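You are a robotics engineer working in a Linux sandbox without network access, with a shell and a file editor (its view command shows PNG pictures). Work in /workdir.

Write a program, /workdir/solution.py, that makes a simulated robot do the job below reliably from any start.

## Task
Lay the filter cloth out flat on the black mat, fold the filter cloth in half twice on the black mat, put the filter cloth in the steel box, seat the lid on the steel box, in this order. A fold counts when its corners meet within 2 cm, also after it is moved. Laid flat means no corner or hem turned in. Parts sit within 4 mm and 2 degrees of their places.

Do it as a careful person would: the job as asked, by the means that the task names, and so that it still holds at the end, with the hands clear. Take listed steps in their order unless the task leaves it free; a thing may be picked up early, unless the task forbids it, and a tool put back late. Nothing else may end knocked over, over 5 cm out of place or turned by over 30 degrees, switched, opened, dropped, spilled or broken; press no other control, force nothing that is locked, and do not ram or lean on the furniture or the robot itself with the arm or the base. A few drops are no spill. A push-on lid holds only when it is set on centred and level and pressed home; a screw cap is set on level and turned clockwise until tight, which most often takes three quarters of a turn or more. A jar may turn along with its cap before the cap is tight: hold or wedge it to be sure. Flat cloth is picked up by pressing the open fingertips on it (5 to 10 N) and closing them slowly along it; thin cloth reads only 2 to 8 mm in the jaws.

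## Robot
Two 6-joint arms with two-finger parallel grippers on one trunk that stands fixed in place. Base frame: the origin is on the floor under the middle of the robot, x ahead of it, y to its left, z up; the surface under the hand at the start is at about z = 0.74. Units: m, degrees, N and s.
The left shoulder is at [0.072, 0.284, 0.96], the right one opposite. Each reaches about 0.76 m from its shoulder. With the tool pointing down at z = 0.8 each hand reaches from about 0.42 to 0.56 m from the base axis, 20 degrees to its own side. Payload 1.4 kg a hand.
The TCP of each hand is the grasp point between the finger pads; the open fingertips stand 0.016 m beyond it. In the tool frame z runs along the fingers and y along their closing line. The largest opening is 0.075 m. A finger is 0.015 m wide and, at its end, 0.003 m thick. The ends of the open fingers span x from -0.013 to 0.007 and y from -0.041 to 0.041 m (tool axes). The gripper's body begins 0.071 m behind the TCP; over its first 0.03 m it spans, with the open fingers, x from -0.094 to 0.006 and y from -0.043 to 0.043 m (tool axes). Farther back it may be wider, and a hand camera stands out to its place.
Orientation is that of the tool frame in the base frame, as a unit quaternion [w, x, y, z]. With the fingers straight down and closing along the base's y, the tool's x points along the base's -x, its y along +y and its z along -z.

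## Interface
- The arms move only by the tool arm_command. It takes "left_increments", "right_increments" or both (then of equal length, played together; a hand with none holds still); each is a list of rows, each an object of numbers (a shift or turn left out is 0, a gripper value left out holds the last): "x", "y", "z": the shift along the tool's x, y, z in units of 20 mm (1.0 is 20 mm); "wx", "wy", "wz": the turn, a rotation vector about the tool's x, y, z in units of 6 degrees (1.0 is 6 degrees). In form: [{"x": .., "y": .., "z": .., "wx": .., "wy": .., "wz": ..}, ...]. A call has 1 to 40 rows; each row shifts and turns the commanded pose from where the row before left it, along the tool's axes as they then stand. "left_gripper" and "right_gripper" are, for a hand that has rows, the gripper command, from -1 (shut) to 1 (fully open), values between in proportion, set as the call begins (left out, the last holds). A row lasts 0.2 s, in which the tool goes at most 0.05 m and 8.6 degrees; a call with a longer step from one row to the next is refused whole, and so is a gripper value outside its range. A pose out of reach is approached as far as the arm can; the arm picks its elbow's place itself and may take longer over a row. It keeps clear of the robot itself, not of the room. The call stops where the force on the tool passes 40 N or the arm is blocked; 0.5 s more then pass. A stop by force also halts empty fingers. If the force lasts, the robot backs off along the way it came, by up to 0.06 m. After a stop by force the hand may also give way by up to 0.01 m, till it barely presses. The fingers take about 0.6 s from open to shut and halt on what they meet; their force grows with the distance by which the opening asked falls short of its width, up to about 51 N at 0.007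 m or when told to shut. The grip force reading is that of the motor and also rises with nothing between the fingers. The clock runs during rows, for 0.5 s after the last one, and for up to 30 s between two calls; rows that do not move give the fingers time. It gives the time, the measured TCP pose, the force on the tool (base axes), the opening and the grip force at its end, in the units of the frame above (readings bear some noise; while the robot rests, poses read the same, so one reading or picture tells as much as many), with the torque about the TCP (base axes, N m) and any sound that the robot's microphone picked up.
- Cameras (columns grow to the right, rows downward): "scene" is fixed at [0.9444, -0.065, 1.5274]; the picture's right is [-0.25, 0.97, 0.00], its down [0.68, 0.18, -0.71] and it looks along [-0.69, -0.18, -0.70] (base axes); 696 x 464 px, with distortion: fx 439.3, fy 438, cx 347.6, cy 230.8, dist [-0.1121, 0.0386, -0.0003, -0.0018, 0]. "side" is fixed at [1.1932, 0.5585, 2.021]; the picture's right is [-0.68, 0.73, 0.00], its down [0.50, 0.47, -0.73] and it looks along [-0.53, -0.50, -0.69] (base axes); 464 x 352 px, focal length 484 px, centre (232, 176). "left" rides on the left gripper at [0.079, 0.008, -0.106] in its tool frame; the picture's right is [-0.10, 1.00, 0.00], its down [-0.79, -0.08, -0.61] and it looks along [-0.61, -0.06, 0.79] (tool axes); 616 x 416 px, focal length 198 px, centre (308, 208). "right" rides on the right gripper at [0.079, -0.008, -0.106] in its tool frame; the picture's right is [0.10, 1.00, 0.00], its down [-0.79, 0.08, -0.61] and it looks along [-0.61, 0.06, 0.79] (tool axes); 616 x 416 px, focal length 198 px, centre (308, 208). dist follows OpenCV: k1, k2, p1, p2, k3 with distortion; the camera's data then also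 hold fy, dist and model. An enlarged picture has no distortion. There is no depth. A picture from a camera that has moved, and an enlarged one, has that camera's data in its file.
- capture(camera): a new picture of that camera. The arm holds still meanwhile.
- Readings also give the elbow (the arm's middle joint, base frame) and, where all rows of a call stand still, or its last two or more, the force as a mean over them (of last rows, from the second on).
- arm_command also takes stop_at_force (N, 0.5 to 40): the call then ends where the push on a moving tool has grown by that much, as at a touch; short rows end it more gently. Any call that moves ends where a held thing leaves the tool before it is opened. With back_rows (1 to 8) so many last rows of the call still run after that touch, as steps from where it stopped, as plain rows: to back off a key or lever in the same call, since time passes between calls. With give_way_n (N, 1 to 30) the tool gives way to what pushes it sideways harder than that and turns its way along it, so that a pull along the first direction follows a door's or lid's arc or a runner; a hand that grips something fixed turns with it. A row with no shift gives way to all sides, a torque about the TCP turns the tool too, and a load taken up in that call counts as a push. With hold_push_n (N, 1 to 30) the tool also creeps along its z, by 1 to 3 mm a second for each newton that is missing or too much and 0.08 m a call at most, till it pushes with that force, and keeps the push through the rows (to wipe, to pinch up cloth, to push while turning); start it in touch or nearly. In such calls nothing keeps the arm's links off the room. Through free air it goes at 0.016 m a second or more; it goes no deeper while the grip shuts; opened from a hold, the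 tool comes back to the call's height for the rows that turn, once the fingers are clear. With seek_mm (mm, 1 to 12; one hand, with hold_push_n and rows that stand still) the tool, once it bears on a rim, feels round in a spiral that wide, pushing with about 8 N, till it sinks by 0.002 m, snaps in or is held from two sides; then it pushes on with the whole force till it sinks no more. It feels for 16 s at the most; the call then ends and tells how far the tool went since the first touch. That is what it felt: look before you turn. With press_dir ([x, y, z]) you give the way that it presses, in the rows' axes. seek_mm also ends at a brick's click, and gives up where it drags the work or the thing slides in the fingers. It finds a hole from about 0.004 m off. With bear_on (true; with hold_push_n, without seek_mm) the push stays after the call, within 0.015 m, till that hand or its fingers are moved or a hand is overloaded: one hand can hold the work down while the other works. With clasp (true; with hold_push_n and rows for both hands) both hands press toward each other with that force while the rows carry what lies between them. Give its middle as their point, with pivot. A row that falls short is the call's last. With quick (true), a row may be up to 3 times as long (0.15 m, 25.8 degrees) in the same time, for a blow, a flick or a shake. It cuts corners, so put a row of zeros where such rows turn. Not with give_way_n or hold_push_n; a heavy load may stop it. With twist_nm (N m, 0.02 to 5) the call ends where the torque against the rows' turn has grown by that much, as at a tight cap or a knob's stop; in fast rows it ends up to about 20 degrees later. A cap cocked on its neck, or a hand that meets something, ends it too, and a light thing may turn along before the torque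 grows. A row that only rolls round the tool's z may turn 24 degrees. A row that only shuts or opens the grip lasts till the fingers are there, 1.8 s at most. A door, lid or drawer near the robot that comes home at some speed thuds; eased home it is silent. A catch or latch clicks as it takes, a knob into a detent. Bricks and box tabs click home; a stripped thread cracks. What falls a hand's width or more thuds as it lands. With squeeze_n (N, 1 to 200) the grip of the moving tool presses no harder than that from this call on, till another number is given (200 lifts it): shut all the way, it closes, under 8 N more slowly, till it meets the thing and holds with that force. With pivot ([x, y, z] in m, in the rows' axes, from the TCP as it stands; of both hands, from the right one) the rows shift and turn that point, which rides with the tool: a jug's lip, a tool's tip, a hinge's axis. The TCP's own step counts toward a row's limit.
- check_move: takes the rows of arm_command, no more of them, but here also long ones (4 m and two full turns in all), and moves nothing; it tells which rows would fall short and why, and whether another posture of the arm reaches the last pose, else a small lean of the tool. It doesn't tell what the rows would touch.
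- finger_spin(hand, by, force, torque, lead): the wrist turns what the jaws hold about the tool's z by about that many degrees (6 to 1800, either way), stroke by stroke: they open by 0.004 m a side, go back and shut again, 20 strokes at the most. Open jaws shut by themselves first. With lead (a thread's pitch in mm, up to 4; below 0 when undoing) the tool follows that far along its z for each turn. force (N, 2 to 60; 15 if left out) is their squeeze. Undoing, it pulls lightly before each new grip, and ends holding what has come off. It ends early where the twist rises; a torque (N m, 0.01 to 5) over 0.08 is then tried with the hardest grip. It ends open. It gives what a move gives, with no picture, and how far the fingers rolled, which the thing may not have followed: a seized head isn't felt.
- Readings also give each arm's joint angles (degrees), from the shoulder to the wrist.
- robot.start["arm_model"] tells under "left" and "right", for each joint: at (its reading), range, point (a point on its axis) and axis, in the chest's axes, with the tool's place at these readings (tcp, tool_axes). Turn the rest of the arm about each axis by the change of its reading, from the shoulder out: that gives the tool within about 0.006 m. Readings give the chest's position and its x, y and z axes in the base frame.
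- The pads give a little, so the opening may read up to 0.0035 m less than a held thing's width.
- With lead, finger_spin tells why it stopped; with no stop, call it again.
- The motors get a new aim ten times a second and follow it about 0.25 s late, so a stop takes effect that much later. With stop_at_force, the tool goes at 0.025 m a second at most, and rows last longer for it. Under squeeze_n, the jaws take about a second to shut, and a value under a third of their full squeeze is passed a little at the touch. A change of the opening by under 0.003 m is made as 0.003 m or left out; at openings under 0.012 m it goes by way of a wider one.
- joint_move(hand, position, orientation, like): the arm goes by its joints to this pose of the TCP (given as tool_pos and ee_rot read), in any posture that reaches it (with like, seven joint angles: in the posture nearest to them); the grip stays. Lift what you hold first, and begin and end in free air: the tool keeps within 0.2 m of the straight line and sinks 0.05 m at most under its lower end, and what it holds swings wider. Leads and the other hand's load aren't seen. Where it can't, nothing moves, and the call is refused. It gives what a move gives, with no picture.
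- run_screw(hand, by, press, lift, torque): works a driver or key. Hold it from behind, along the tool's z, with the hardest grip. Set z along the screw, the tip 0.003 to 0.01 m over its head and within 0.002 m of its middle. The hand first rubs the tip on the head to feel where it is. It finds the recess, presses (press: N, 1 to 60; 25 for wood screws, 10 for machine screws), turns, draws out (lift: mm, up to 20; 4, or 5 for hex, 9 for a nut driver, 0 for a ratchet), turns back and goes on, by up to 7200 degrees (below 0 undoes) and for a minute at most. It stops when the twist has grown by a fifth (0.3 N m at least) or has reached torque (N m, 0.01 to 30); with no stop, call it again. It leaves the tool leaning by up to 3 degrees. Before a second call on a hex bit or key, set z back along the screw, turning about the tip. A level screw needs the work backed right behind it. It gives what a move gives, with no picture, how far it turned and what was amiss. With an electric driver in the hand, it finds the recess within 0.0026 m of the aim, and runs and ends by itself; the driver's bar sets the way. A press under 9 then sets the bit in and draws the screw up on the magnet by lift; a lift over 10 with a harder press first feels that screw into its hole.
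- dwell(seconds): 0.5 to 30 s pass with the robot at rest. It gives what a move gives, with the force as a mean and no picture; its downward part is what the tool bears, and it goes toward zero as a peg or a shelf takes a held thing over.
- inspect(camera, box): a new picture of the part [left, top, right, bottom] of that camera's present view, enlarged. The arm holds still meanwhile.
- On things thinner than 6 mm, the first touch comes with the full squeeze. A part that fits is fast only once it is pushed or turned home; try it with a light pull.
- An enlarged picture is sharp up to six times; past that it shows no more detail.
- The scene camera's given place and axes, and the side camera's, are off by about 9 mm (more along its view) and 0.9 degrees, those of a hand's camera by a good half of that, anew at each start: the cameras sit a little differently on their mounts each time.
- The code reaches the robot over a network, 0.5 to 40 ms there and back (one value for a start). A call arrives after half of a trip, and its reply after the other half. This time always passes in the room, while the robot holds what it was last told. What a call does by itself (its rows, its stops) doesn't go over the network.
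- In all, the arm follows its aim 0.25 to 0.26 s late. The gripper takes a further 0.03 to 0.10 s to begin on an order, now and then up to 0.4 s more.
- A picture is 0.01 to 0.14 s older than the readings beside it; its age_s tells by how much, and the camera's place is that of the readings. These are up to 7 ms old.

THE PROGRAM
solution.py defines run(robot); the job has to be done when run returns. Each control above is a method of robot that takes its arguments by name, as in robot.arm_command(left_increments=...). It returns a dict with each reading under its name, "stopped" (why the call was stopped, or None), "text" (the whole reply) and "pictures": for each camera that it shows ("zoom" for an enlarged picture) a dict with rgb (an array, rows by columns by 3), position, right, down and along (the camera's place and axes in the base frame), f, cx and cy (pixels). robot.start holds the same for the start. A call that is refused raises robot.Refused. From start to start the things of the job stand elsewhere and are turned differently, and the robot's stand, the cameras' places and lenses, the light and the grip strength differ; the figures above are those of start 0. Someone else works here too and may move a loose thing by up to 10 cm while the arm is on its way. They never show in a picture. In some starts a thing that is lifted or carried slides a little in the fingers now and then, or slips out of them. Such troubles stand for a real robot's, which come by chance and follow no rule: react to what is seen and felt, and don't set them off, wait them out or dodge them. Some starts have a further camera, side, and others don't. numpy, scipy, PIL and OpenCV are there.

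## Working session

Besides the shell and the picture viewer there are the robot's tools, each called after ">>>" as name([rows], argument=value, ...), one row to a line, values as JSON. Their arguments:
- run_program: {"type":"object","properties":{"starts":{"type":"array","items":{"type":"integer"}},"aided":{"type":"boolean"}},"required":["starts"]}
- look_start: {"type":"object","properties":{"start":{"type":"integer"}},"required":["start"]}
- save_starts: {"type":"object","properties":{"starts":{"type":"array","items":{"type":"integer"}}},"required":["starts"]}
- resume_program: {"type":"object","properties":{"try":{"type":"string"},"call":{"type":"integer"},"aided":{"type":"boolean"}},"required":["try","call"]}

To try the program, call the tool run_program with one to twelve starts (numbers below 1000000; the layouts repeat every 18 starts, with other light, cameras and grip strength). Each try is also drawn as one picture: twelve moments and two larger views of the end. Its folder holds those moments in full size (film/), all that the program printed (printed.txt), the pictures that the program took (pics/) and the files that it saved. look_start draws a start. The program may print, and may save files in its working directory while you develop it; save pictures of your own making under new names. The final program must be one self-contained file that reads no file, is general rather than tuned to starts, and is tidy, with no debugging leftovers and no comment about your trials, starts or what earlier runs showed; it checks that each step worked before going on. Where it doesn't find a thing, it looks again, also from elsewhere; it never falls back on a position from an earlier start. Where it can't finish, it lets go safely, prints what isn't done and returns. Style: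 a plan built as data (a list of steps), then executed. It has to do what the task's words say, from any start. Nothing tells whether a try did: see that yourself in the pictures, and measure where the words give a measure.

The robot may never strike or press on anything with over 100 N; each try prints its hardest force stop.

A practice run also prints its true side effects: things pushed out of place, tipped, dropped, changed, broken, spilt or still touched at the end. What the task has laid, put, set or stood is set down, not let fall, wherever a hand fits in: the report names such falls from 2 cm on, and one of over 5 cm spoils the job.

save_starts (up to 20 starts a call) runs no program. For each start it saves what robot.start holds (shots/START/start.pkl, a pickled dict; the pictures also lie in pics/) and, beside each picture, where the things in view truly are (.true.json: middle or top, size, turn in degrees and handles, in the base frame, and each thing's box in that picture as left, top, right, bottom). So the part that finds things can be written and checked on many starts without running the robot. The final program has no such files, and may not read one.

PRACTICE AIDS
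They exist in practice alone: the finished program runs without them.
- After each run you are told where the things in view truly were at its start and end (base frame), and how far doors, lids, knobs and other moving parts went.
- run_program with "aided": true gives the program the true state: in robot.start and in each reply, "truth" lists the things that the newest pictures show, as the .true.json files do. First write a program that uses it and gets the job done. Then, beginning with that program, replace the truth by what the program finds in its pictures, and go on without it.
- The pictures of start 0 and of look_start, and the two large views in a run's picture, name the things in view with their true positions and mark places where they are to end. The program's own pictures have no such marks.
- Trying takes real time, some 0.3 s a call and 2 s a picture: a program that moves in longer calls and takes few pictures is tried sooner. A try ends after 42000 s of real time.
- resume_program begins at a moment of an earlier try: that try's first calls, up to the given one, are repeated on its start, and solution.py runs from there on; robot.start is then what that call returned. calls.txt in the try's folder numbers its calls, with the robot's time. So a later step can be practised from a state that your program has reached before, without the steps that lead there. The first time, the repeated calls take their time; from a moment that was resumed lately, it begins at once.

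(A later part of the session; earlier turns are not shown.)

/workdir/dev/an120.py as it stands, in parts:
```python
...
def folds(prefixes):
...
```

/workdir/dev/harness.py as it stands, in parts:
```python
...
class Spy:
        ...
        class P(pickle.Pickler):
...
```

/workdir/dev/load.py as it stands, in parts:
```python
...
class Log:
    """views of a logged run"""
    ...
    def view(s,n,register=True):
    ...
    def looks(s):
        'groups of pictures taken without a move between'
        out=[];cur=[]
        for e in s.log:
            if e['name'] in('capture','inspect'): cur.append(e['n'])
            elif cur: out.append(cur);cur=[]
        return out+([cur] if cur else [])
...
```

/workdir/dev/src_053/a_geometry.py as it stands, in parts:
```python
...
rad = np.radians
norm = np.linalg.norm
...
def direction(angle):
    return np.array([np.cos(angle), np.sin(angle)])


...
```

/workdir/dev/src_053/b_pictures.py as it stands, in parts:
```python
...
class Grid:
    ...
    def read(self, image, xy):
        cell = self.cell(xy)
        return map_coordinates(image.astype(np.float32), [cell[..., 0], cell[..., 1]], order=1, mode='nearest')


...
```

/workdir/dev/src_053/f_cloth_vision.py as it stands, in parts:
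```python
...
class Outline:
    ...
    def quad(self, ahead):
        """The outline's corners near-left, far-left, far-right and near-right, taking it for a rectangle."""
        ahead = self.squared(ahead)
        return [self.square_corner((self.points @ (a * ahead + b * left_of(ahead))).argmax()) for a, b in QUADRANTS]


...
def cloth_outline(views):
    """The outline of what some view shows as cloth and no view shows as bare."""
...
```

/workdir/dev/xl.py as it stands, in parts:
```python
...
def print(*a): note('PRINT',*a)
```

View /workdir/dev/t.png

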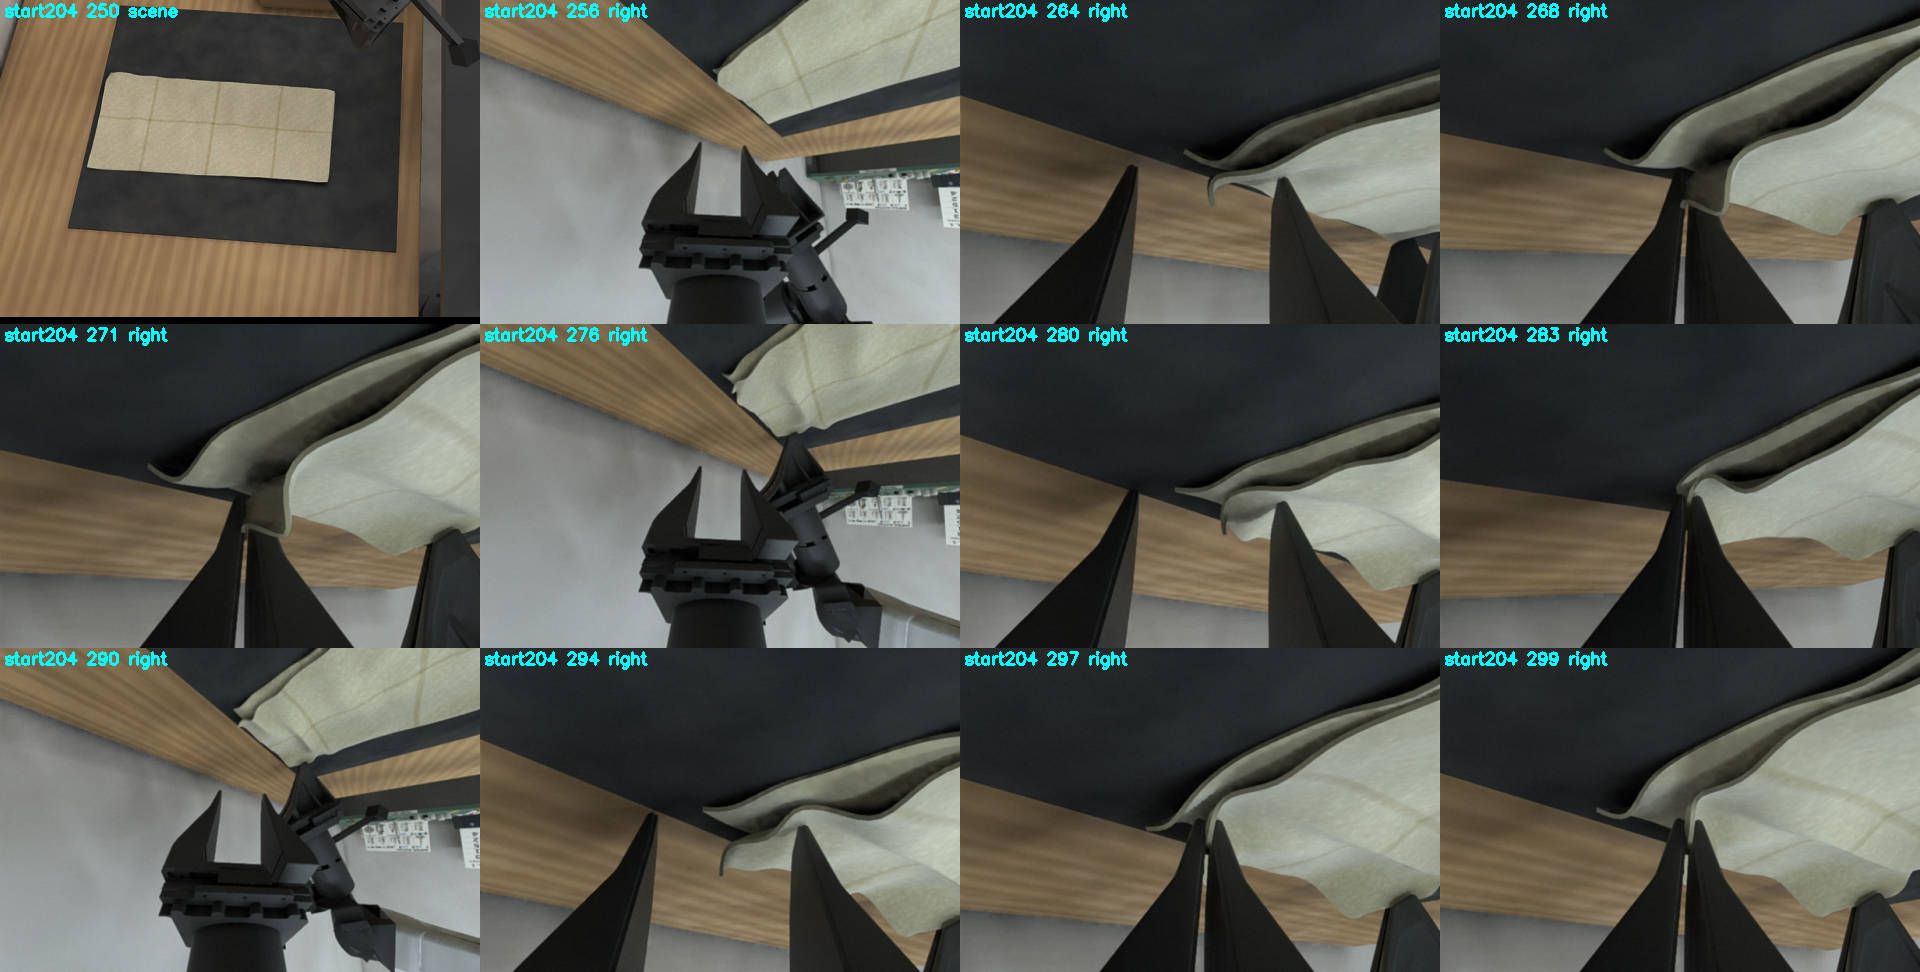

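```bash
cd /workdir && cat > dev/an133.py <<'E'
# F2 aim error at the loose corner against success and flap error
import sys,re,glob,numpy as np
sys.path.insert(0,'/workdir/dev'); from an120 import folds,spread
np.set_printoptions(linewidth=220,precision=0,suppress=True)
A=[]
for r in folds(sys.argv[1:]):
    if 'F1' not in r: continue
    L=open(f"/workdir/runs/{r['run']}/notes.txt").read().split('\n'); n=int(r['F1n'].split()[0])
    k=next((i for i,l in enumerate(L) if 'in half again' in l and '####' in l and int(l[1:].split()[0])>=n),None)
    if k is None: continue
    e=next(i for i,l in enumerate(L) if i>k and '== area' in l) if any('== area' in l for l in L[k:]) else len(L)
    pr=[l for l in L[k:e] if '] press' in l]
    if not pr: continue
    h='l' if r['hem']>0 else 'r'; m=re.search(f'press {h} '+r'\[ *(\S+) +(\S+)\] in \S+ face \S+ tilt (\d+) z\S+ off (\S+),(\S+)',pr[0]); s=np.array([1,r['hem']])
    aim=np.array([float(m[1]),float(m[2])]); C=r['F1']
    ok=len(pr)==1 and not any('PRINT' in l for l in L[k:e]); fl=None
    if ok and 'F2' in r: P=r['F2'][:,:2]*s; fl=P[2:].mean(0)-P[:2].mean(0); A.append(np.r_[(aim-C[2:,:2].mean(0))*s,C[2,2],fl,float(m[4]),float(m[5])*r['hem']])
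    print(r['run'],r['hem'],'aim-FB',(aim-C[3,:2])*s,'FT-FB',(C[2]-C[3])[:2]*s,'z',C[2:,2],'tilt',m[3],'off',m[4],m[5],'tries',len(pr),'OK' if ok else 'FAIL '+' '.join(l.split(': ')[-1] for l in L[k:e] if 'PRINT' in l),fl)
A=np.array(A); np.set_printoptions(precision=2); print(A.mean(0),A.std(0)); print(np.corrcoef(A.T))
E
python3 dev/an133.py 039 040 041 050 053; sed -n 1,188p src/f_cloth_vision.py
```

```text
039_start127 1 aim-FB [ 2. -2.] FT-FB [-1. -2.] z [3. 1.] tilt 32 off 2 -4 tries 1 OK [ 4. -8.]
039_start128 1 aim-FB [ 3. -4.] FT-FB [-1.  1.] z [8. 7.] tilt 40 off 1 -6 tries 1 OK [-2.  7.]
039_start129 1 aim-FB [ 0. -1.] FT-FB [ -3. -17.] z [2. 1.] tilt 36 off 2 -5 tries 1 OK [-6. -8.]
039_start130 1 aim-FB [ 0. -1.] FT-FB [-1. -8.] z [3. 1.] tilt 34 off 1 -7 tries 1 OK [ 0. -4.]
039_start131 -1 aim-FB [ 5. -5.] FT-FB [-3. -3.] z [9. 9.] tilt 36 off 1 2 tries 1 OK [-2.  4.]
039_start132 -1 aim-FB [-3.  9.] FT-FB [-18.   9.] z [11.  4.] tilt 40 off -1 4 tries 2 FAIL a layer was left behind None
039_start132 -1 aim-FB [ 0. -2.] FT-FB [  1. -17.] z [3. 1.] tilt 38 off 2 5 tries 1 OK [-22.  -2.]
039_start134 1 aim-FB [7. 1.] FT-FB [-7. -5.] z [3. 1.] tilt 32 off 1 -5 tries 1 OK [ 1. -1.]
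039_start135 -1 aim-FB [ 0. -2.] FT-FB [-3. -1.] z [4. 2.] tilt 40 off -1 3 tries 1 OK [  4. -12.]
039_start137 -1 aim-FB [ 0. -1.] FT-FB [-3.  2.] z [1. 1.] tilt 30 off 4 5 tries 1 OK [-8. -6.]
039_start139 -1 aim-FB [-1.  1.] FT-FB [-13. -10.] z [3. 1.] tilt 28 off 2 0 tries 1 OK [  3. -10.]
039_start140 -1 aim-FB [25.  3.] FT-FB [ 3. 16.] z [33. 17.] tilt 36 off 3 1 tries 2 FAIL  None
039_start142 1 aim-FB [1. 1.] FT-FB [-9.  7.] z [1. 4.] tilt 40 off 1 -4 tries 1 OK [ 9. -6.]
040_start145 1 aim-FB [ 3. -4.] FT-FB [-5. -4.] z [12.  6.] tilt 32 off 2 -5 tries 1 OK [-6.  0.]
040_start146 1 aim-FB [12. -2.] FT-FB [ -4. -23.] z [3. 4.] tilt 40 off -1 -5 tries 3 FAIL  None
040_start148 1 aim-FB [11.  2.] FT-FB [  6. -14.] z [ 3. 10.] tilt 38 off 2 -5 tries 3 FAIL  None
040_start149 1 aim-FB [12. -3.] FT-FB [ -5. -11.] z [4. 1.] tilt 34 off 1 -7 tries 1 OK [2. 3.]
040_start151 -1 aim-FB [0. 1.] FT-FB [-5. -9.] z [8. 1.] tilt 36 off -0 2 tries 1 OK [-2. -6.]
040_start152 -1 aim-FB [ 2. -0.] FT-FB [-1. -2.] z [4. 2.] tilt 38 off 1 4 tries 1 OK [-10.  10.]
040_start154 -1 aim-FB [ 5. -2.] FT-FB [ 4. -4.] z [1. 1.] tilt 38 off -1 3 tries 1 OK [-8. -6.]
040_start156 1 aim-FB [1. 0.] FT-FB [-1. -3.] z [4. 1.] tilt 32 off -2 -3 tries 2 FAIL  None
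040_start157 1 aim-FB [ 3. -1.] FT-FB [ 1. -4.] z [1. 1.] tilt 36 off 4 -5 tries 1 OK [ -2. -11.]
040_start158 1 aim-FB [ 3. -3.] FT-FB [-3. -4.] z [7. 7.] tilt 32 off 3 -4 tries 1 OK [ 7. -6.]
040_start160 1 aim-FB [ 9. -5.] FT-FB [ 3. -1.] z [10.  7.] tilt 40 off 1 -5 tries 1 FAIL a layer was left behind None
040_start161 -1 aim-FB [ 3. -4.] FT-FB [-4. -3.] z [11.  2.] tilt 38 off 1 4 tries 1 OK [-6.  4.]
041_start163 1 aim-FB [ 2. -3.] FT-FB [-2. -2.] z [3. 1.] tilt 34 off 2 -4 tries 1 OK [ 7. -2.]
041_start164 1 aim-FB [2. 0.] FT-FB [ 3. -6.] z [2. 1.] tilt 38 off 3 -3 tries 1 OK [ 6. -9.]
041_start167 1 aim-FB [ 4. -4.] FT-FB [ -4. -11.] z [4. 7.] tilt 32 off 3 -3 tries 1 OK [2. 0.]
041_start169 1 aim-FB [ 8. -3.] FT-FB [ 1. -3.] z [10.  5.] tilt 32 off 1 -3 tries 1 OK [ 9. -5.]
041_start170 1 aim-FB [ 0. -1.] FT-FB [-10.  -3.] z [12.  1.] tilt 28 off 0 -4 tries 1 OK [ 4. -1.]
041_start172 -1 aim-FB [ 3. -1.] FT-FB [  0. -12.] z [6. 1.] tilt 38 off -1 4 tries 1 OK [-8.  2.]
041_start174 -1 aim-FB [ 2. -0.] FT-FB [-1. -1.] z [3. 1.] tilt 32 off 2 4 tries 1 OK [10.  6.]
041_start175 1 aim-FB [0. 0.] FT-FB [-8. -4.] z [3. 1.] tilt 34 off 1 -6 tries 1 OK [  7. -12.]
041_start176 1 aim-FB [6. 2.] FT-FB [ 1. -2.] z [8. 1.] tilt 32 off 3 -5 tries 1 OK [ 9. -4.]
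050_start181 1 aim-FB [0. 9.] FT-FB [-10.   6.] z [9. 1.] tilt 34 off 1 -4 tries 2 FAIL a layer was left behind None
050_start182 1 aim-FB [2. 0.] FT-FB [-6. -3.] z [12.  6.] tilt 38 off 0 -5 tries 1 OK [10. -2.]
050_start183 1 aim-FB [1. 0.] FT-FB [-7. -3.] z [3. 1.] tilt 36 off 2 -3 tries 1 OK [14.  0.]
050_start184 1 aim-FB [-2.  1.] FT-FB [-6. -6.] z [3. 1.] tilt 36 off 4 -4 tries 1 OK [  6. -10.]
050_start185 1 aim-FB [ 0. -2.] FT-FB [-9.  0.] z [5. 1.] tilt 32 off 2 -7 tries 1 FAIL a layer was left behind None
050_start185 1 aim-FB [ 1. -2.] FT-FB [-15. -12.] z [14.  2.] tilt 32 off 0 -5 tries 1 OK [ 5. -4.]
050_start186 -1 aim-FB [ 2. -3.] FT-FB [-8. -5.] z [17.  1.] tilt 38 off 1 8 tries 1 OK [ 4. -4.]
050_start188 1 aim-FB [4. 0.] FT-FB [ 2. -1.] z [2. 1.] tilt 30 off 1 -4 tries 1 OK [ 8. -6.]
050_start189 -1 aim-FB [ 1. -3.] FT-FB [-2. -1.] z [4. 1.] tilt 40 off 1 3 tries 1 OK [10. -6.]
050_start189 -1 aim-FB [ 2. -3.] FT-FB [-19. -12.] z [22.  3.] tilt 48 off 0 4 tries 1 OK [3. 7.]
050_start191 -1 aim-FB [ 9. -3.] FT-FB [-5. -2.] z [7. 1.] tilt 32 off 3 6 tries 1 OK [ 6. -6.]
050_start192 1 aim-FB [-1.  0.] FT-FB [-7. -7.] z [12.  1.] tilt 32 off -1 -5 tries 1 OK [  6. -10.]
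050_start195 1 aim-FB [ 3. -2.] FT-FB [-13. -12.] z [2. 6.] tilt 32 off -1 -3 tries 1 OK [ 14. -12.]
050_start196 1 aim-FB [ 2. -1.] FT-FB [-5.  0.] z [4. 2.] tilt 38 off 1 -2 tries 1 OK [ 5. -2.]
050_start196 1 aim-FB [ 4. -6.] FT-FB [ -5. -12.] z [19.  8.] tilt 40 off -0 -5 tries 1 OK [-4. 12.]
053_start199 1 aim-FB [ 1. -2.] FT-FB [-4. -2.] z [3. 1.] tilt 34 off 0 -3 tries 1 OK [ 6. -4.]
053_start200 1 aim-FB [-1.  0.] FT-FB [-12.  -6.] z [3. 1.] tilt 38 off 2 -5 tries 1 OK [-6. -1.]
053_start201 1 aim-FB [0. 0.] FT-FB [-10.  -3.] z [9. 1.] tilt 38 off 0 -4 tries 1 OK [-3. -6.]
053_start202 -1 aim-FB [ 4. -3.] FT-FB [-2. -0.] z [10.  9.] tilt 38 off -4 2 tries 1 OK [4. 0.]
053_start203 -1 aim-FB [ 1. -3.] FT-FB [-6. -8.] z [3. 2.] tilt 34 off 3 3 tries 1 OK [-8.  4.]
053_start204 -1 aim-FB [ 17. -10.] FT-FB [-2. -6.] z [18.  3.] tilt 42 off 3 3 tries 3 FAIL the corners cannot be taken None
053_start205 -1 aim-FB [ 0. -1.] FT-FB [-4. -1.] z [4. 2.] tilt 36 off 2 5 tries 1 OK [-3. -4.]
053_start206 -1 aim-FB [ 2. -5.] FT-FB [-2. -0.] z [10.  3.] tilt 38 off 1 4 tries 1 OK [0. 8.]
053_start207 -1 aim-FB [ 1. -2.] FT-FB [0. 1.] z [2. 1.] tilt 42 off 0 5 tries 1 OK [-2.  3.]
053_start208 -1 aim-FB [-1. -2.] FT-FB [-11. -13.] z [13.  1.] tilt 38 off 1 4 tries 1 OK [-7.  5.]
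053_start209 1 aim-FB [1. 1.] FT-FB [ 2. -9.] z [4. 5.] tilt 36 off 3 -4 tries 1 OK [-8. -1.]
053_start210 -1 aim-FB [ 4. -5.] FT-FB [-13.  -9.] z [11.  7.] tilt 34 off -4 3 tries 1 OK [10.  8.]
[ 4.51  0.9   6.38  1.35 -2.21  1.08 -4.13] [3.16 2.96 4.91 7.07 6.03 1.66 1.4 ]
[[ 1.   -0.05  0.42  0.33  0.24 -0.26 -0.09]
 [-0.05  1.   -0.09 -0.21 -0.25  0.12 -0.01]
 [ 0.42 -0.09  1.    0.04  0.44 -0.37 -0.15]
 [ 0.33 -0.21  0.04  1.   -0.29 -0.16  0.13]
 [ 0.24 -0.25  0.44 -0.29  1.   -0.21 -0.06]
 [-0.26  0.12 -0.37 -0.16 -0.21  1.   -0.19]
 [-0.09 -0.01 -0.15  0.13 -0.06 -0.19  1.  ]]


# ---------------------------------------------------------------- seeing the cloth

TABLE_GRID = Grid((-0.30, -0.47), (0.37, 0.50), 0.001)
QUADRANTS = ((-1, 1), (1, 1), (1, -1), (-1, -1))


def disc(radius):
    return cv2.getStructuringElement(cv2.MORPH_ELLIPSE, (2 * radius + 1,) * 2)


def largest_patch(mask):
    """The outline of the mask's largest patch as (row, column) cells, and the patch with its holes filled."""
    outlines = cv2.findContours(np.uint8(mask), cv2.RETR_EXTERNAL, cv2.CHAIN_APPROX_NONE)[0]
    filled = np.zeros(mask.shape, np.uint8)
    if not outlines:
        return np.zeros((0, 2)), filled > 0
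    outline = max(outlines, key=cv2.contourArea)
    return outline[:, 0, ::-1], cv2.drawContours(filled, [outline], 0, 1, -1) > 0


def table_pixels(view):
    """Where the view shows the table top or what lies on it."""
    rows, columns = view.rgb.shape[:2]
    pixels = np.stack(np.meshgrid(np.arange(2, columns, 4), np.arange(2, rows, 4)), -1)
    xy = view.on_plane(pixels)[..., :2]
    on_table = (xy @ SIDE_NORMALS[:, :2].T < TABLE_SIDES + [-0.005, 0.03, 0.03, 0]).all(-1)
    return cv2.resize(np.uint8(on_table), (columns, rows), interpolation=cv2.INTER_NEAREST) > 0


def cloth_pixels(view):
    """Where the view shows the cloth: bright, and of a hue that no blend of wood and grey has."""
    logs = np.log(cv2.GaussianBlur(view.rgb.astype(np.float32), (0, 0), 2.0) + 4)
    tint = logs[..., :2] - logs[..., 1:] - view.white
    hue, light = tint[..., 1] - 1.47 * tint[..., 0], view.logs[..., 1]
    usable = table_pixels(view) & (view.rgb[..., 2] < 246)
    plain = usable & (hue < 0.055)
    if plain.sum() > 2000:
        hue = hue - np.median(hue[plain])
    hued = usable & (hue > 0.045) & (tint[..., 1] > 0.08) & ((view.rgb[..., 0] < 248) | (tint[..., 1] < 0.25))
    sure = cv2.erode(np.uint8(hued), disc(4)) > 0
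    if sure.sum() < 30:
        return np.zeros(light.shape, bool)
    level = np.percentile(light[sure], 60)
    dark = plain & (light < level - 0.5) & view.grey() & ~view.hidden
    floor = np.median(light[dark]) + 0.2 if dark.sum() > 2000 else level - 0.7
    core = cv2.morphologyEx(np.uint8(hued & (light > floor)), cv2.MORPH_OPEN, disc(2))
    rim = ((cv2.dilate(core, disc(3)) > 0) & (light > np.maximum(cv2.dilate(light, disc(3)) - 0.42, floor))
           & (view.tint()[..., 0] < 0.14) & (tint[..., 1] > 0.09))
    mask = np.uint8(rim | (cv2.erode(core, disc(3)) > 0))
    return cv2.medianBlur(cv2.morphologyEx(mask, cv2.MORPH_CLOSE, disc(2)), 3) > 0


class Outline:
    """The cloth's outline on the mat's plane, as points a millimetre apart, counter-clockwise."""

    def __init__(self, mask):
        cells, self.mask = largest_patch(mask)
        self.area = self.mask.sum() * TABLE_GRID.step ** 2
        self.points = np.zeros((0, 2))
        if self.area > 5e-4:
            xy = gaussian_filter1d(TABLE_GRID.place(cells), 1.0, axis=0, mode='wrap')
            xy = xy if cv2.contourArea(np.float32(xy), True) > 0 else xy[::-1]
            along = np.r_[0, np.cumsum(norm(np.diff(xy, axis=0), axis=1))]
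            self.points = np.stack([np.interp(np.arange(0, along[-1], 0.001), along, c) for c in xy.T], 1)
            self.middle = TABLE_GRID.place(np.argwhere(self.mask).mean(0))

    def peaks(self, arm, widest):
        """Where the outline, taken at this scale, turns left most sharply."""
        if len(self.points) < 4 * arm:
            return []
        ahead, behind = (unit(np.roll(self.points, -k, 0) - self.points) for k in (arm, -arm))
        angles = np.arctan2((left_of(ahead) * behind).sum(1), (ahead * behind).sum(1)) % (2 * np.pi)
        return np.flatnonzero((angles == minimum_filter1d(angles, arm, mode='wrap')) & (angles < widest))

    def square_corner(self, index):
        """The corner that the sides round this point of the outline would make, were its tip not turned."""
        def fitted(wider, missing):
            rough = Corner(np.roll(self.points, -index, 0), 36 + 2 * wider, 80 + 2 * wider, 1.5 * missing)
            start = self.nearest(self.crossing(rough.xy, rough.inward))
            return Corner(np.roll(self.points, -start, 0), 27 + wider, 70 + wider, missing)

        corner = fitted(0, 0.02)
        if corner.doubt < 6 or len(self.points) < 900:
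            return corner
        return min(corner, fitted(22, 0.04), key=lambda corner: corner.doubt)

    @cached_property
    def corners(self):
        """The pointed places of the outline, and the square corners whose tips stand up or are turned in."""
        pointed = [Corner(np.roll(self.points, -k, 0), 4, 32, 0.001) for k in self.peaks(22, rad(135))]
        cropped = [self.square_corner(k) for k in self.peaks(55, rad(122))]
        corners = []
        for corner in sorted(pointed + [c for c in cropped if c.doubt < 7 and c.blunt > 0.003], key=lambda c: c.doubt):
            if all(norm(corner.xy - other.xy) > 0.03 for other in corners):
                corners.append(corner)
        return corners

    def nearest(self, xy):
        return int(norm(self.points - xy, axis=1).argmin())

    def crossing(self, xy, along):
        """The place nearest to xy where the outline crosses the line through it."""
        aside = np.abs((self.points - xy) @ left_of(along))
        return self.points[(norm(self.points - xy, axis=1) + 10 * aside).argmin()]

    def bulge(self, start, end, skip=0.0):
        """How far the outline strays from the straight line between two of its places, the shorter way round."""
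        first, last = sorted((self.nearest(start), self.nearest(end)))
        arc = min(self.points[first:last + 1], np.vstack([self.points[last:], self.points[:first + 1]]), key=len)
        middle = np.minimum(norm(arc - start, axis=1), norm(arc - end, axis=1)) >= skip
        return np.abs((arc[middle] - start) @ left_of(unit(end - start))).max(initial=0)

    def squared(self, way):
        """The direction of the side that runs most nearly that way, taking the outline for a rectangle."""
        if len(self.points) < 300:
            raise Failed('the cloth is not in view')
        angle = rad(cv2.minAreaRect(np.float32(self.points))[2])
        return direction(heading(way) + wrap(angle - heading(way), np.pi / 2))

    def quad(self, ahead):
        """The outline's corners near-left, far-left, far-right and near-right, taking it for a rectangle."""
        ahead = self.squared(ahead)
        return [self.square_corner((self.points @ (a * ahead + b * left_of(ahead))).argmax()) for a, b in QUADRANTS]


class Corner:
    """A corner of an outline that starts there: where its sides meet, how much of its tip is missing, how sure it is."""

    def __init__(self, points, first, last, missing):
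        sides, anchors, wobble = [], [], 0
        for stretch in (points[first:last], points[-first:-last:-1]):
            anchor, way = stretch.mean(0), np.linalg.svd(stretch - stretch.mean(0))[2][0]
            wobble = max(wobble, np.abs((stretch - anchor) @ left_of(way)).max())
            sides.append(way * np.sign(way @ (stretch[-1] - stretch[0])))
            anchors.append(anchor)
        steps = np.linalg.lstsq(np.transpose([sides[0], -sides[1]]), anchors[1] - anchors[0], rcond=None)[0]
        crossing = anchors[0] + steps[0] * sides[0]
        self.inward = unit(sides[0] + sides[1])
        tip = min(np.vstack([points[:last], points[-last:]]), key=lambda xy: xy @ self.inward)
        self.blunt = max((tip - crossing) @ self.inward, 0)
        self.xy = tip if self.blunt == 0 else crossing if self.blunt < missing + 0.003 else points[0]
        self.handle = self.xy + max((points[0] - self.xy) @ self.inward - 0.012, 0) * self.inward
        self.angle = np.arccos(np.clip(sides[0] @ sides[1], -1, 1))
        self.doubt = (((self.angle - np.pi / 2) / rad(12)) ** 2 + (max(self.blunt - missing, 0) / 0.0015) ** 2
                      + (wobble / 0.0015) ** 2 + missing / 0.01)


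def cloth_outline(views):
    """The outline of what some view shows as cloth and no view shows as bare."""
    cloth, bare = False, False
    for view in views:
        pixels, light = cloth_pixels(view), view.logs[..., 1]
        pale = ~pixels & ~view.wood() & (light > (np.median(light[pixels]) - 0.3 if pixels.any() else np.inf))
        unknown = view.hidden | (cv2.dilate(cv2.erode(np.uint8(pale), disc(2)), disc(4)) > 0)
        shown = cv2.morphologyEx(np.uint8(TABLE_GRID.draw(view, pixels, MAT_Z + 0.001) > 0.5), cv2.MORPH_CLOSE, disc(9))
        filled, known = largest_patch(shown)[1], TABLE_GRID.draw(view, ~unknown, MAT_Z + 0.001) > 0.9
        cloth, bare = cloth | filled, bare | known & ~filled & (shown == 0)
    return Outline(cv2.morphologyEx(np.uint8(cloth & ~bare), cv2.MORPH_OPEN, disc(1)))


def twill(view, outline, ahead):
    """Which way the ribs of the open cloth's weave slant: above zero where it is limp from near right to far left."""
    ahead, steps = outline.squared(ahead), np.arange(-0.125, 0.125, 0.001)
    spots = outline.middle + steps[:, None, None] * ahead + steps[:, None] * left_of(ahead)
    light = view.sample(view.logs.mean(2), view.project(np.dstack([spots, np.full(spots.shape[:2], MAT_Z + 0.002)])))
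    light = light - cv2.GaussianBlur(light, (0, 0), 6)

    def ribs(angle):
        waves = [cv2.getGaborKernel((49, 49), 8, angle, 10, 1, phase, cv2.CV_32F) for phase in (0, np.pi / 2)]
        return np.median(np.hypot(*[cv2.filter2D(light, -1, wave) for wave in waves]))

    return np.log(ribs(np.pi / 4) / ribs(-np.pi / 4))


def printed_line(views, xy, along, stretch, height, reach):
    """The point abreast of xy on the line that is printed along this stretch from it; None if none shows."""
    across = np.arange(-reach - 0.006, reach + 0.006, 0.0005)
    spots = xy + np.linspace(*stretch, 17)[:, None, None] * along + across[:, None] * left_of(along)
    offsets = []
    for view in views:
        pixels = view.project(np.dstack([spots, np.full(spots.shape[:2], MAT_Z + height)]))
        if view.inside(pixels).all() and not view.sample(np.uint8(view.hidden), pixels).any():
            blue = gaussian_filter1d(view.sample(view.logs[..., 2] - view.logs[..., 0], pixels).mean(0), 2)
            dip = np.minimum(blue[:-24], blue[24:]) - blue[12:-12]
            offsets += [across[12 + dip.argmax()]] if dip.max() > 0.012 else []
    return xy + np.median(offsets) * left_of(along) if offsets else None
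```

```bash
cd /workdir && cat > dev/an134.py <<'E'
# F2 loose corner: close-view aim against the hull's corner, errors along (inward, facing)
exec(open('/workdir/dev/load.py').read())
import re
sys.path.insert(0,'/workdir/dev'); from an120 import folds
np.set_printoptions(precision=0)
OUT=[]
for r in folds(sys.argv[1:]):
    if 'F1' not in r: continue
    T=open(f"/workdir/runs/{r['run']}/notes.txt").read().split('\n'); n=int(r['F1n'].split()[0])
    k=next((i for i,l in enumerate(T) if 'in half again' in l and '####' in l and int(l[1:].split()[0])>=n),None)
    if k is None: continue
    pr=next((l for l in T[k:] if '] press' in l),None)
    if not pr: continue
    M=Log(r['run']); ns=next(ns for ns in M.looks() if n in ns); caps=[m for m in ns if M.by[m]['name']=='capture'][:2]; ins=[m for m in ns if M.by[m]['name']=='inspect'][2:4]
    views=[M.view(m) for m in caps+ins]; o=cloth_outline([v for v in views if getattr(v,'registered',True)])
    q=o.quad(np.array([1.,0])); h='l' if r['hem']>0 else 'r'; hull=q[1 if r['hem']>0 else 2].xy*1e3
    m=re.search(f'press {h} '+r'\[ *(\S+) +(\S+)\] in (\S+) face (\S+)',pr); aim=np.array([float(m[1]),float(m[2])]); F=np.array([direction(rad(float(m[3]))),direction(rad(float(m[4])))]).T
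    C=r['F1']; print(r['run'],'aim',(aim-C[3,:2])@F,'hull',(hull-C[3,:2])@F,'FT',(C[2,:2]-C[3,:2])@F,'z',C[2:,2],flush=True); OUT.append(np.r_[(aim-C[3,:2])@F,(hull-C[3,:2])@F])
np.set_printoptions(precision=1); print(np.mean(OUT,0),np.std(OUT,0))
E
time python3 dev/an134.py 039 040 041 050 053
```

```text
039_start127 aim [0. 3.] hull [-2. -1.] FT [2. 1.] z [3. 1.]
039_start128 aim [1. 5.] hull [ 4. -0.] FT [ 0. -1.] z [8. 7.]
039_start129 aim [1. 1.] hull [3. 1.] FT [14. 10.] z [2. 1.]
039_start130 aim [1. 1.] hull [2. 4.] FT [6. 5.] z [3. 1.]
039_start131 aim [-0.  7.] hull [2. 1.] FT [4. 0.] z [9. 9.]
039_start132 aim [-4. -9.] hull [ -6. -11.] FT [  7. -19.] z [11.  4.]
039_start132 aim [1. 1.] hull [-2.  0.] FT [11. 13.] z [3. 1.]
039_start134 aim [-6.  4.] hull [-2.  4.] FT [ 8. -1.] z [3. 1.]
039_start135 aim [1. 1.] hull [3. 1.] FT [ 3. -1.] z [4. 2.]
039_start137 aim [1. 1.] hull [-2.  1.] FT [ 1. -4.] z [1. 1.]
039_start139 aim [-0. -1.] hull [3. 1.] FT [16. -2.] z [3. 1.]
039_start140 aim [-21.  14.] hull [-13.   3.] FT [-13. -10.] z [33. 17.]
039_start142 aim [-1. -0.] hull [-4. -3.] FT [  2. -11.] z [1. 4.]
040_start145 aim [1. 5.] hull [-1. -7.] FT [ 6. -1.] z [12.  6.]
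040_start146 aim [-7. 10.] hull [ 2. -0.] FT [19. 13.] z [3. 4.]
040_start148 aim [-10.   6.] hull [-6.  4.] FT [ 5. 14.] z [ 3. 10.]
040_start149 aim [-6. 11.] hull [-5.  2.] FT [11.  4.] z [4. 1.]
040_start151 aim [-1. -1.] hull [-1.  4.] FT [10.  3.] z [8. 1.]
040_start152 aim [-1.  1.] hull [3. 5.] FT [2. 1.] z [4. 2.]
040_start154 aim [-2.  5.] hull [0. 5.] FT [-0.  6.] z [1. 1.]
040_start156 aim [-1.  1.] hull [1. 2.] FT [3. 2.] z [4. 1.]
040_start157 aim [-2.  3.] hull [1. 3.] FT [2. 4.] z [1. 1.]
040_start158 aim [0. 4.] hull [1. 0.] FT [5. 1.] z [7. 7.]
040_start160 aim [-3. 10.] hull [3. 8.] FT [-1.  3.] z [10.  7.]
040_start161 aim [1. 5.] hull [3. 3.] FT [ 5. -1.] z [11.  2.]
041_start163 aim [1. 4.] hull [1. 1.] FT [3. 0.] z [3. 1.]
041_start164 aim [-1.  1.] hull [-1.  3.] FT [2. 6.] z [2. 1.]
041_start167 aim [-0.  6.] hull [7. 6.] FT [10.  5.] z [4. 7.]
041_start169 aim [-4.  8.] hull [4. 8.] FT [1. 3.] z [10.  5.]
041_start170 aim [1. 1.] hull [2. 1.] FT [ 9. -5.] z [12.  1.]
041_start172 aim [-1.  3.] hull [1. 2.] FT [8. 9.] z [6. 1.]
041_start174 aim [-1.  1.] hull [-4. -2.] FT [ 1. -0.] z [3. 1.]
041_start175 aim [0. 0.] hull [2. 0.] FT [ 8. -3.] z [3. 1.]
041_start176 aim [-5.  3.] hull [-0. -3.] FT [1. 2.] z [8. 1.]
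041_start178 aim [-254. -212.] hull [-1. -4.] FT [-14.  -4.] z [3. 1.]
050_start181 aim [-6. -6.] hull [-4. -5.] FT [  3. -11.] z [9. 1.]
050_start182 aim [-1.  1.] hull [ 2. -5.] FT [ 6. -2.] z [12.  6.]
050_start183 aim [-1.  1.] hull [-2. -4.] FT [ 7. -3.] z [3. 1.]
050_start184 aim [ 1. -2.] hull [-0. -5.] FT [8. 0.] z [3. 1.]
050_start185 aim [1. 1.] hull [3. 3.] FT [ 6. -6.] z [5. 1.]
050_start185 aim [1. 2.] hull [-1. -3.] FT [19. -3.] z [14.  2.]
050_start186 aim [1. 4.] hull [3. 2.] FT [ 9. -2.] z [17.  1.]
050_start188 aim [-3.  3.] hull [2. 3.] FT [-1.  2.] z [2. 1.]
050_start189 aim [1. 3.] hull [ 0. -0.] FT [ 2. -1.] z [4. 1.]
050_start189 aim [1. 4.] hull [3. 1.] FT [22. -4.] z [22.  3.]
050_start191 aim [-4.  8.] hull [3. 0.] FT [ 5. -2.] z [7. 1.]
050_start192 aim [ 1. -1.] hull [ 2. -1.] FT [10. -0.] z [12.  1.]
050_start195 aim [-1.  4.] hull [5. 2.] FT [18. -1.] z [2. 6.]
050_start196 aim [-1.  2.] hull [-1. -0.] FT [ 3. -4.] z [4. 2.]
050_start196 aim [1. 7.] hull [-2.  1.] FT [12.  5.] z [19.  8.]
053_start199 aim [1. 2.] hull [-0. -1.] FT [ 4. -1.] z [3. 1.]
053_start200 aim [ 1. -1.] hull [-2. -3.] FT [13. -4.] z [3. 1.]
053_start201 aim [0. 0.] hull [ 2. -1.] FT [ 9. -5.] z [9. 1.]
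053_start202 aim [-1.  5.] hull [4. 6.] FT [ 1. -1.] z [10.  9.]
053_start203 aim [1. 3.] hull [ 3. -5.] FT [10.  1.] z [3. 2.]
053_start204 aim [-5. 19.] hull [-4.  8.] FT [6. 3.] z [18.  3.]
053_start205 aim [1. 1.] hull [4. 1.] FT [ 4. -2.] z [4. 2.]
053_start206 aim [2. 5.] hull [4. 1.] FT [ 1. -1.] z [10.  3.]
053_start207 aim [1. 2.] hull [2. 5.] FT [-1. -1.] z [2. 1.]
053_start208 aim [2. 1.] hull [ 2. -0.] FT [17.  1.] z [13.  1.]
053_start209 aim [-1.  0.] hull [-1.  3.] FT [5. 8.] z [4. 5.]
053_start210 aim [1. 6.] hull [ 5. -3.] FT [16. -3.] z [11.  7.]
[-5.3 -0.4  0.5  0.7] [32.1 27.4  3.3  3.6]
real	0m41.764s
user	0m38.651s
sys	0m3.908s
```

```bash
cd /workdir && cat > dev/an135.py <<'E'
# single-layer scoops: close-view aim against the hull's corner, errors along (inward, facing), and what was held
exec(open('/workdir/dev/load.py').read())
import re
np.set_printoptions(precision=0)
OUT=[]
for run in sorted(r.split('/')[-1] for p in sys.argv[1:] for r in glob.glob(f'/workdir/runs/{p}*')):
    T=open(f"/workdir/runs/{run}/notes.txt").read().split('\n'); M=Log(run); area=None
    for i,l in enumerate(T):
        if '== area' in l and '[[' in l: area=l
        if not area or '####' not in l or not any(k in l for k in('spread','lay its','turn the')): continue
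        j=next((j for j in range(i+1,len(T)) if '] press' in T[j] or '####' in T[j]),None)
        if j is None or '####' in T[j]: continue
        n=int(area[1:].split()[0]); C=np.array(eval(re.search(r'(\[\[.*?\]\])',area)[1]),float)
        ns=next(ns for ns in M.looks() if n in ns); caps=[m for m in ns if M.by[m]['name']=='capture'][:2]; ins=[m for m in ns if M.by[m]['name']=='inspect'][2:4]; o=None
        for h,x,y,a,f in re.findall(r'press (.) \[ *(\S+) +(\S+) *\] in (\S+) face (\S+)',T[j]):
            aim=np.array([float(x),float(y)]); F=np.array([direction(rad(float(a))),direction(rad(float(f)))]).T; c=C[norm(C[:,:2]-aim,axis=1).argmin()]
            if norm(c[:2]-aim)>35: continue
            o=o or cloth_outline([v for v in map(M.view,caps+ins) if getattr(v,'registered',True)])
            if not o.corners: continue
            hull=min((k.handle*1e3 for k in o.corners),key=lambda p:norm(p-aim))
            held=next((re.search(r'w(\d+) .*tool (\[.*\])',k) for k in T[j:j+6] if 'held' in k and f' {h} sw' in k),None)
            if not held or norm(hull-aim)>35: continue
            t=eval(held[2])[0]; OUT.append(np.r_[(aim-c[:2])@F,(hull-c[:2])@F,c[2],int(held[1]),t,'lay its' in l])
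pickle.dump(np.array(OUT),open('/tmp/o.pkl','wb'))
E
time python3 dev/an135.py 041 050 053; python3 - <<'E'
import pickle,numpy as np
np.set_printoptions(precision=1,suppress=True,linewidth=200)
A=pickle.load(open('/tmp/o.pkl','rb')); print(len(A))
for mend in(0,1):
  for lo,hi in((0,4),(4,9),(9,16),(16,60)):
    B=A[(A[:,4]>=lo)&(A[:,4]<hi)&(A[:,9]==mend)]
    if len(B): print(mend,lo,hi,len(B),'aim',np.median(B[:,:2],0),B[:,:2].std(0),'hull',np.median(B[:,2:4],0),B[:,2:4].std(0),'min',np.median(np.minimum(B[:,1],B[:,3]+1)),np.minimum(B[:,1],B[:,3]+1).std().round(1),'held',(B[:,5]>11).mean().round(2),'toolx',np.median(B[:,6]),B[:,6].std().round(1))
E
```

```text
361
0 0 4 138 aim [-0.2  1.2] [5.7 5. ] hull [0.8 0.3] [5.  5.1] min 0.4878154264151937 4.0 held 0.22 toolx 4.0 7.2
0 4 9 41 aim [-0.7  2.8] [4.5 4.5] hull [1.5 0.7] [4.9 4.1] min 0.960529852940566 4.1 held 0.2 toolx 1.0 7.3
0 9 16 40 aim [-3.3  5.5] [6.9 7.2] hull [-0.9  1.2] [7.8 7.6] min 1.6493405169788655 7.0 held 0.2 toolx 3.0 10.2
0 16 60 25 aim [-5.   6.6] [11.4 11.8] hull [ 5.3 -6. ] [14.2  9.9] min -5.036392192826025 10.2 held 0.0 toolx -1.0 10.4
1 0 4 33 aim [-2.1  1.6] [7.1 4. ] hull [-1.1  0.2] [6.4 4.5] min 1.2322808039508748 1.9 held 0.12 toolx 4.0 6.4
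1 4 9 29 aim [-14.2   2.4] [7.6 1.5] hull [-11.6   0.7] [7.8 2.6] min 1.1473334504335342 2.4 held 0.03 toolx 0.0 2.9
1 9 16 30 aim [-17.8   2.4] [6.7 5.8] hull [-14.9  -0.1] [8.3 8.3] min 0.4219470540806428 5.9 held 0.0 toolx 2.0 5.9
1 16 60 9 aim [-16.3   5.8] [4.4 2.5] hull [-9.1  1.6] [4.9 8.8] min 2.0747406525971805 2.5 held 0.11 toolx 4.0 6.6
real	2m35.707s
user	2m25.345s
sys	0m15.335s
```

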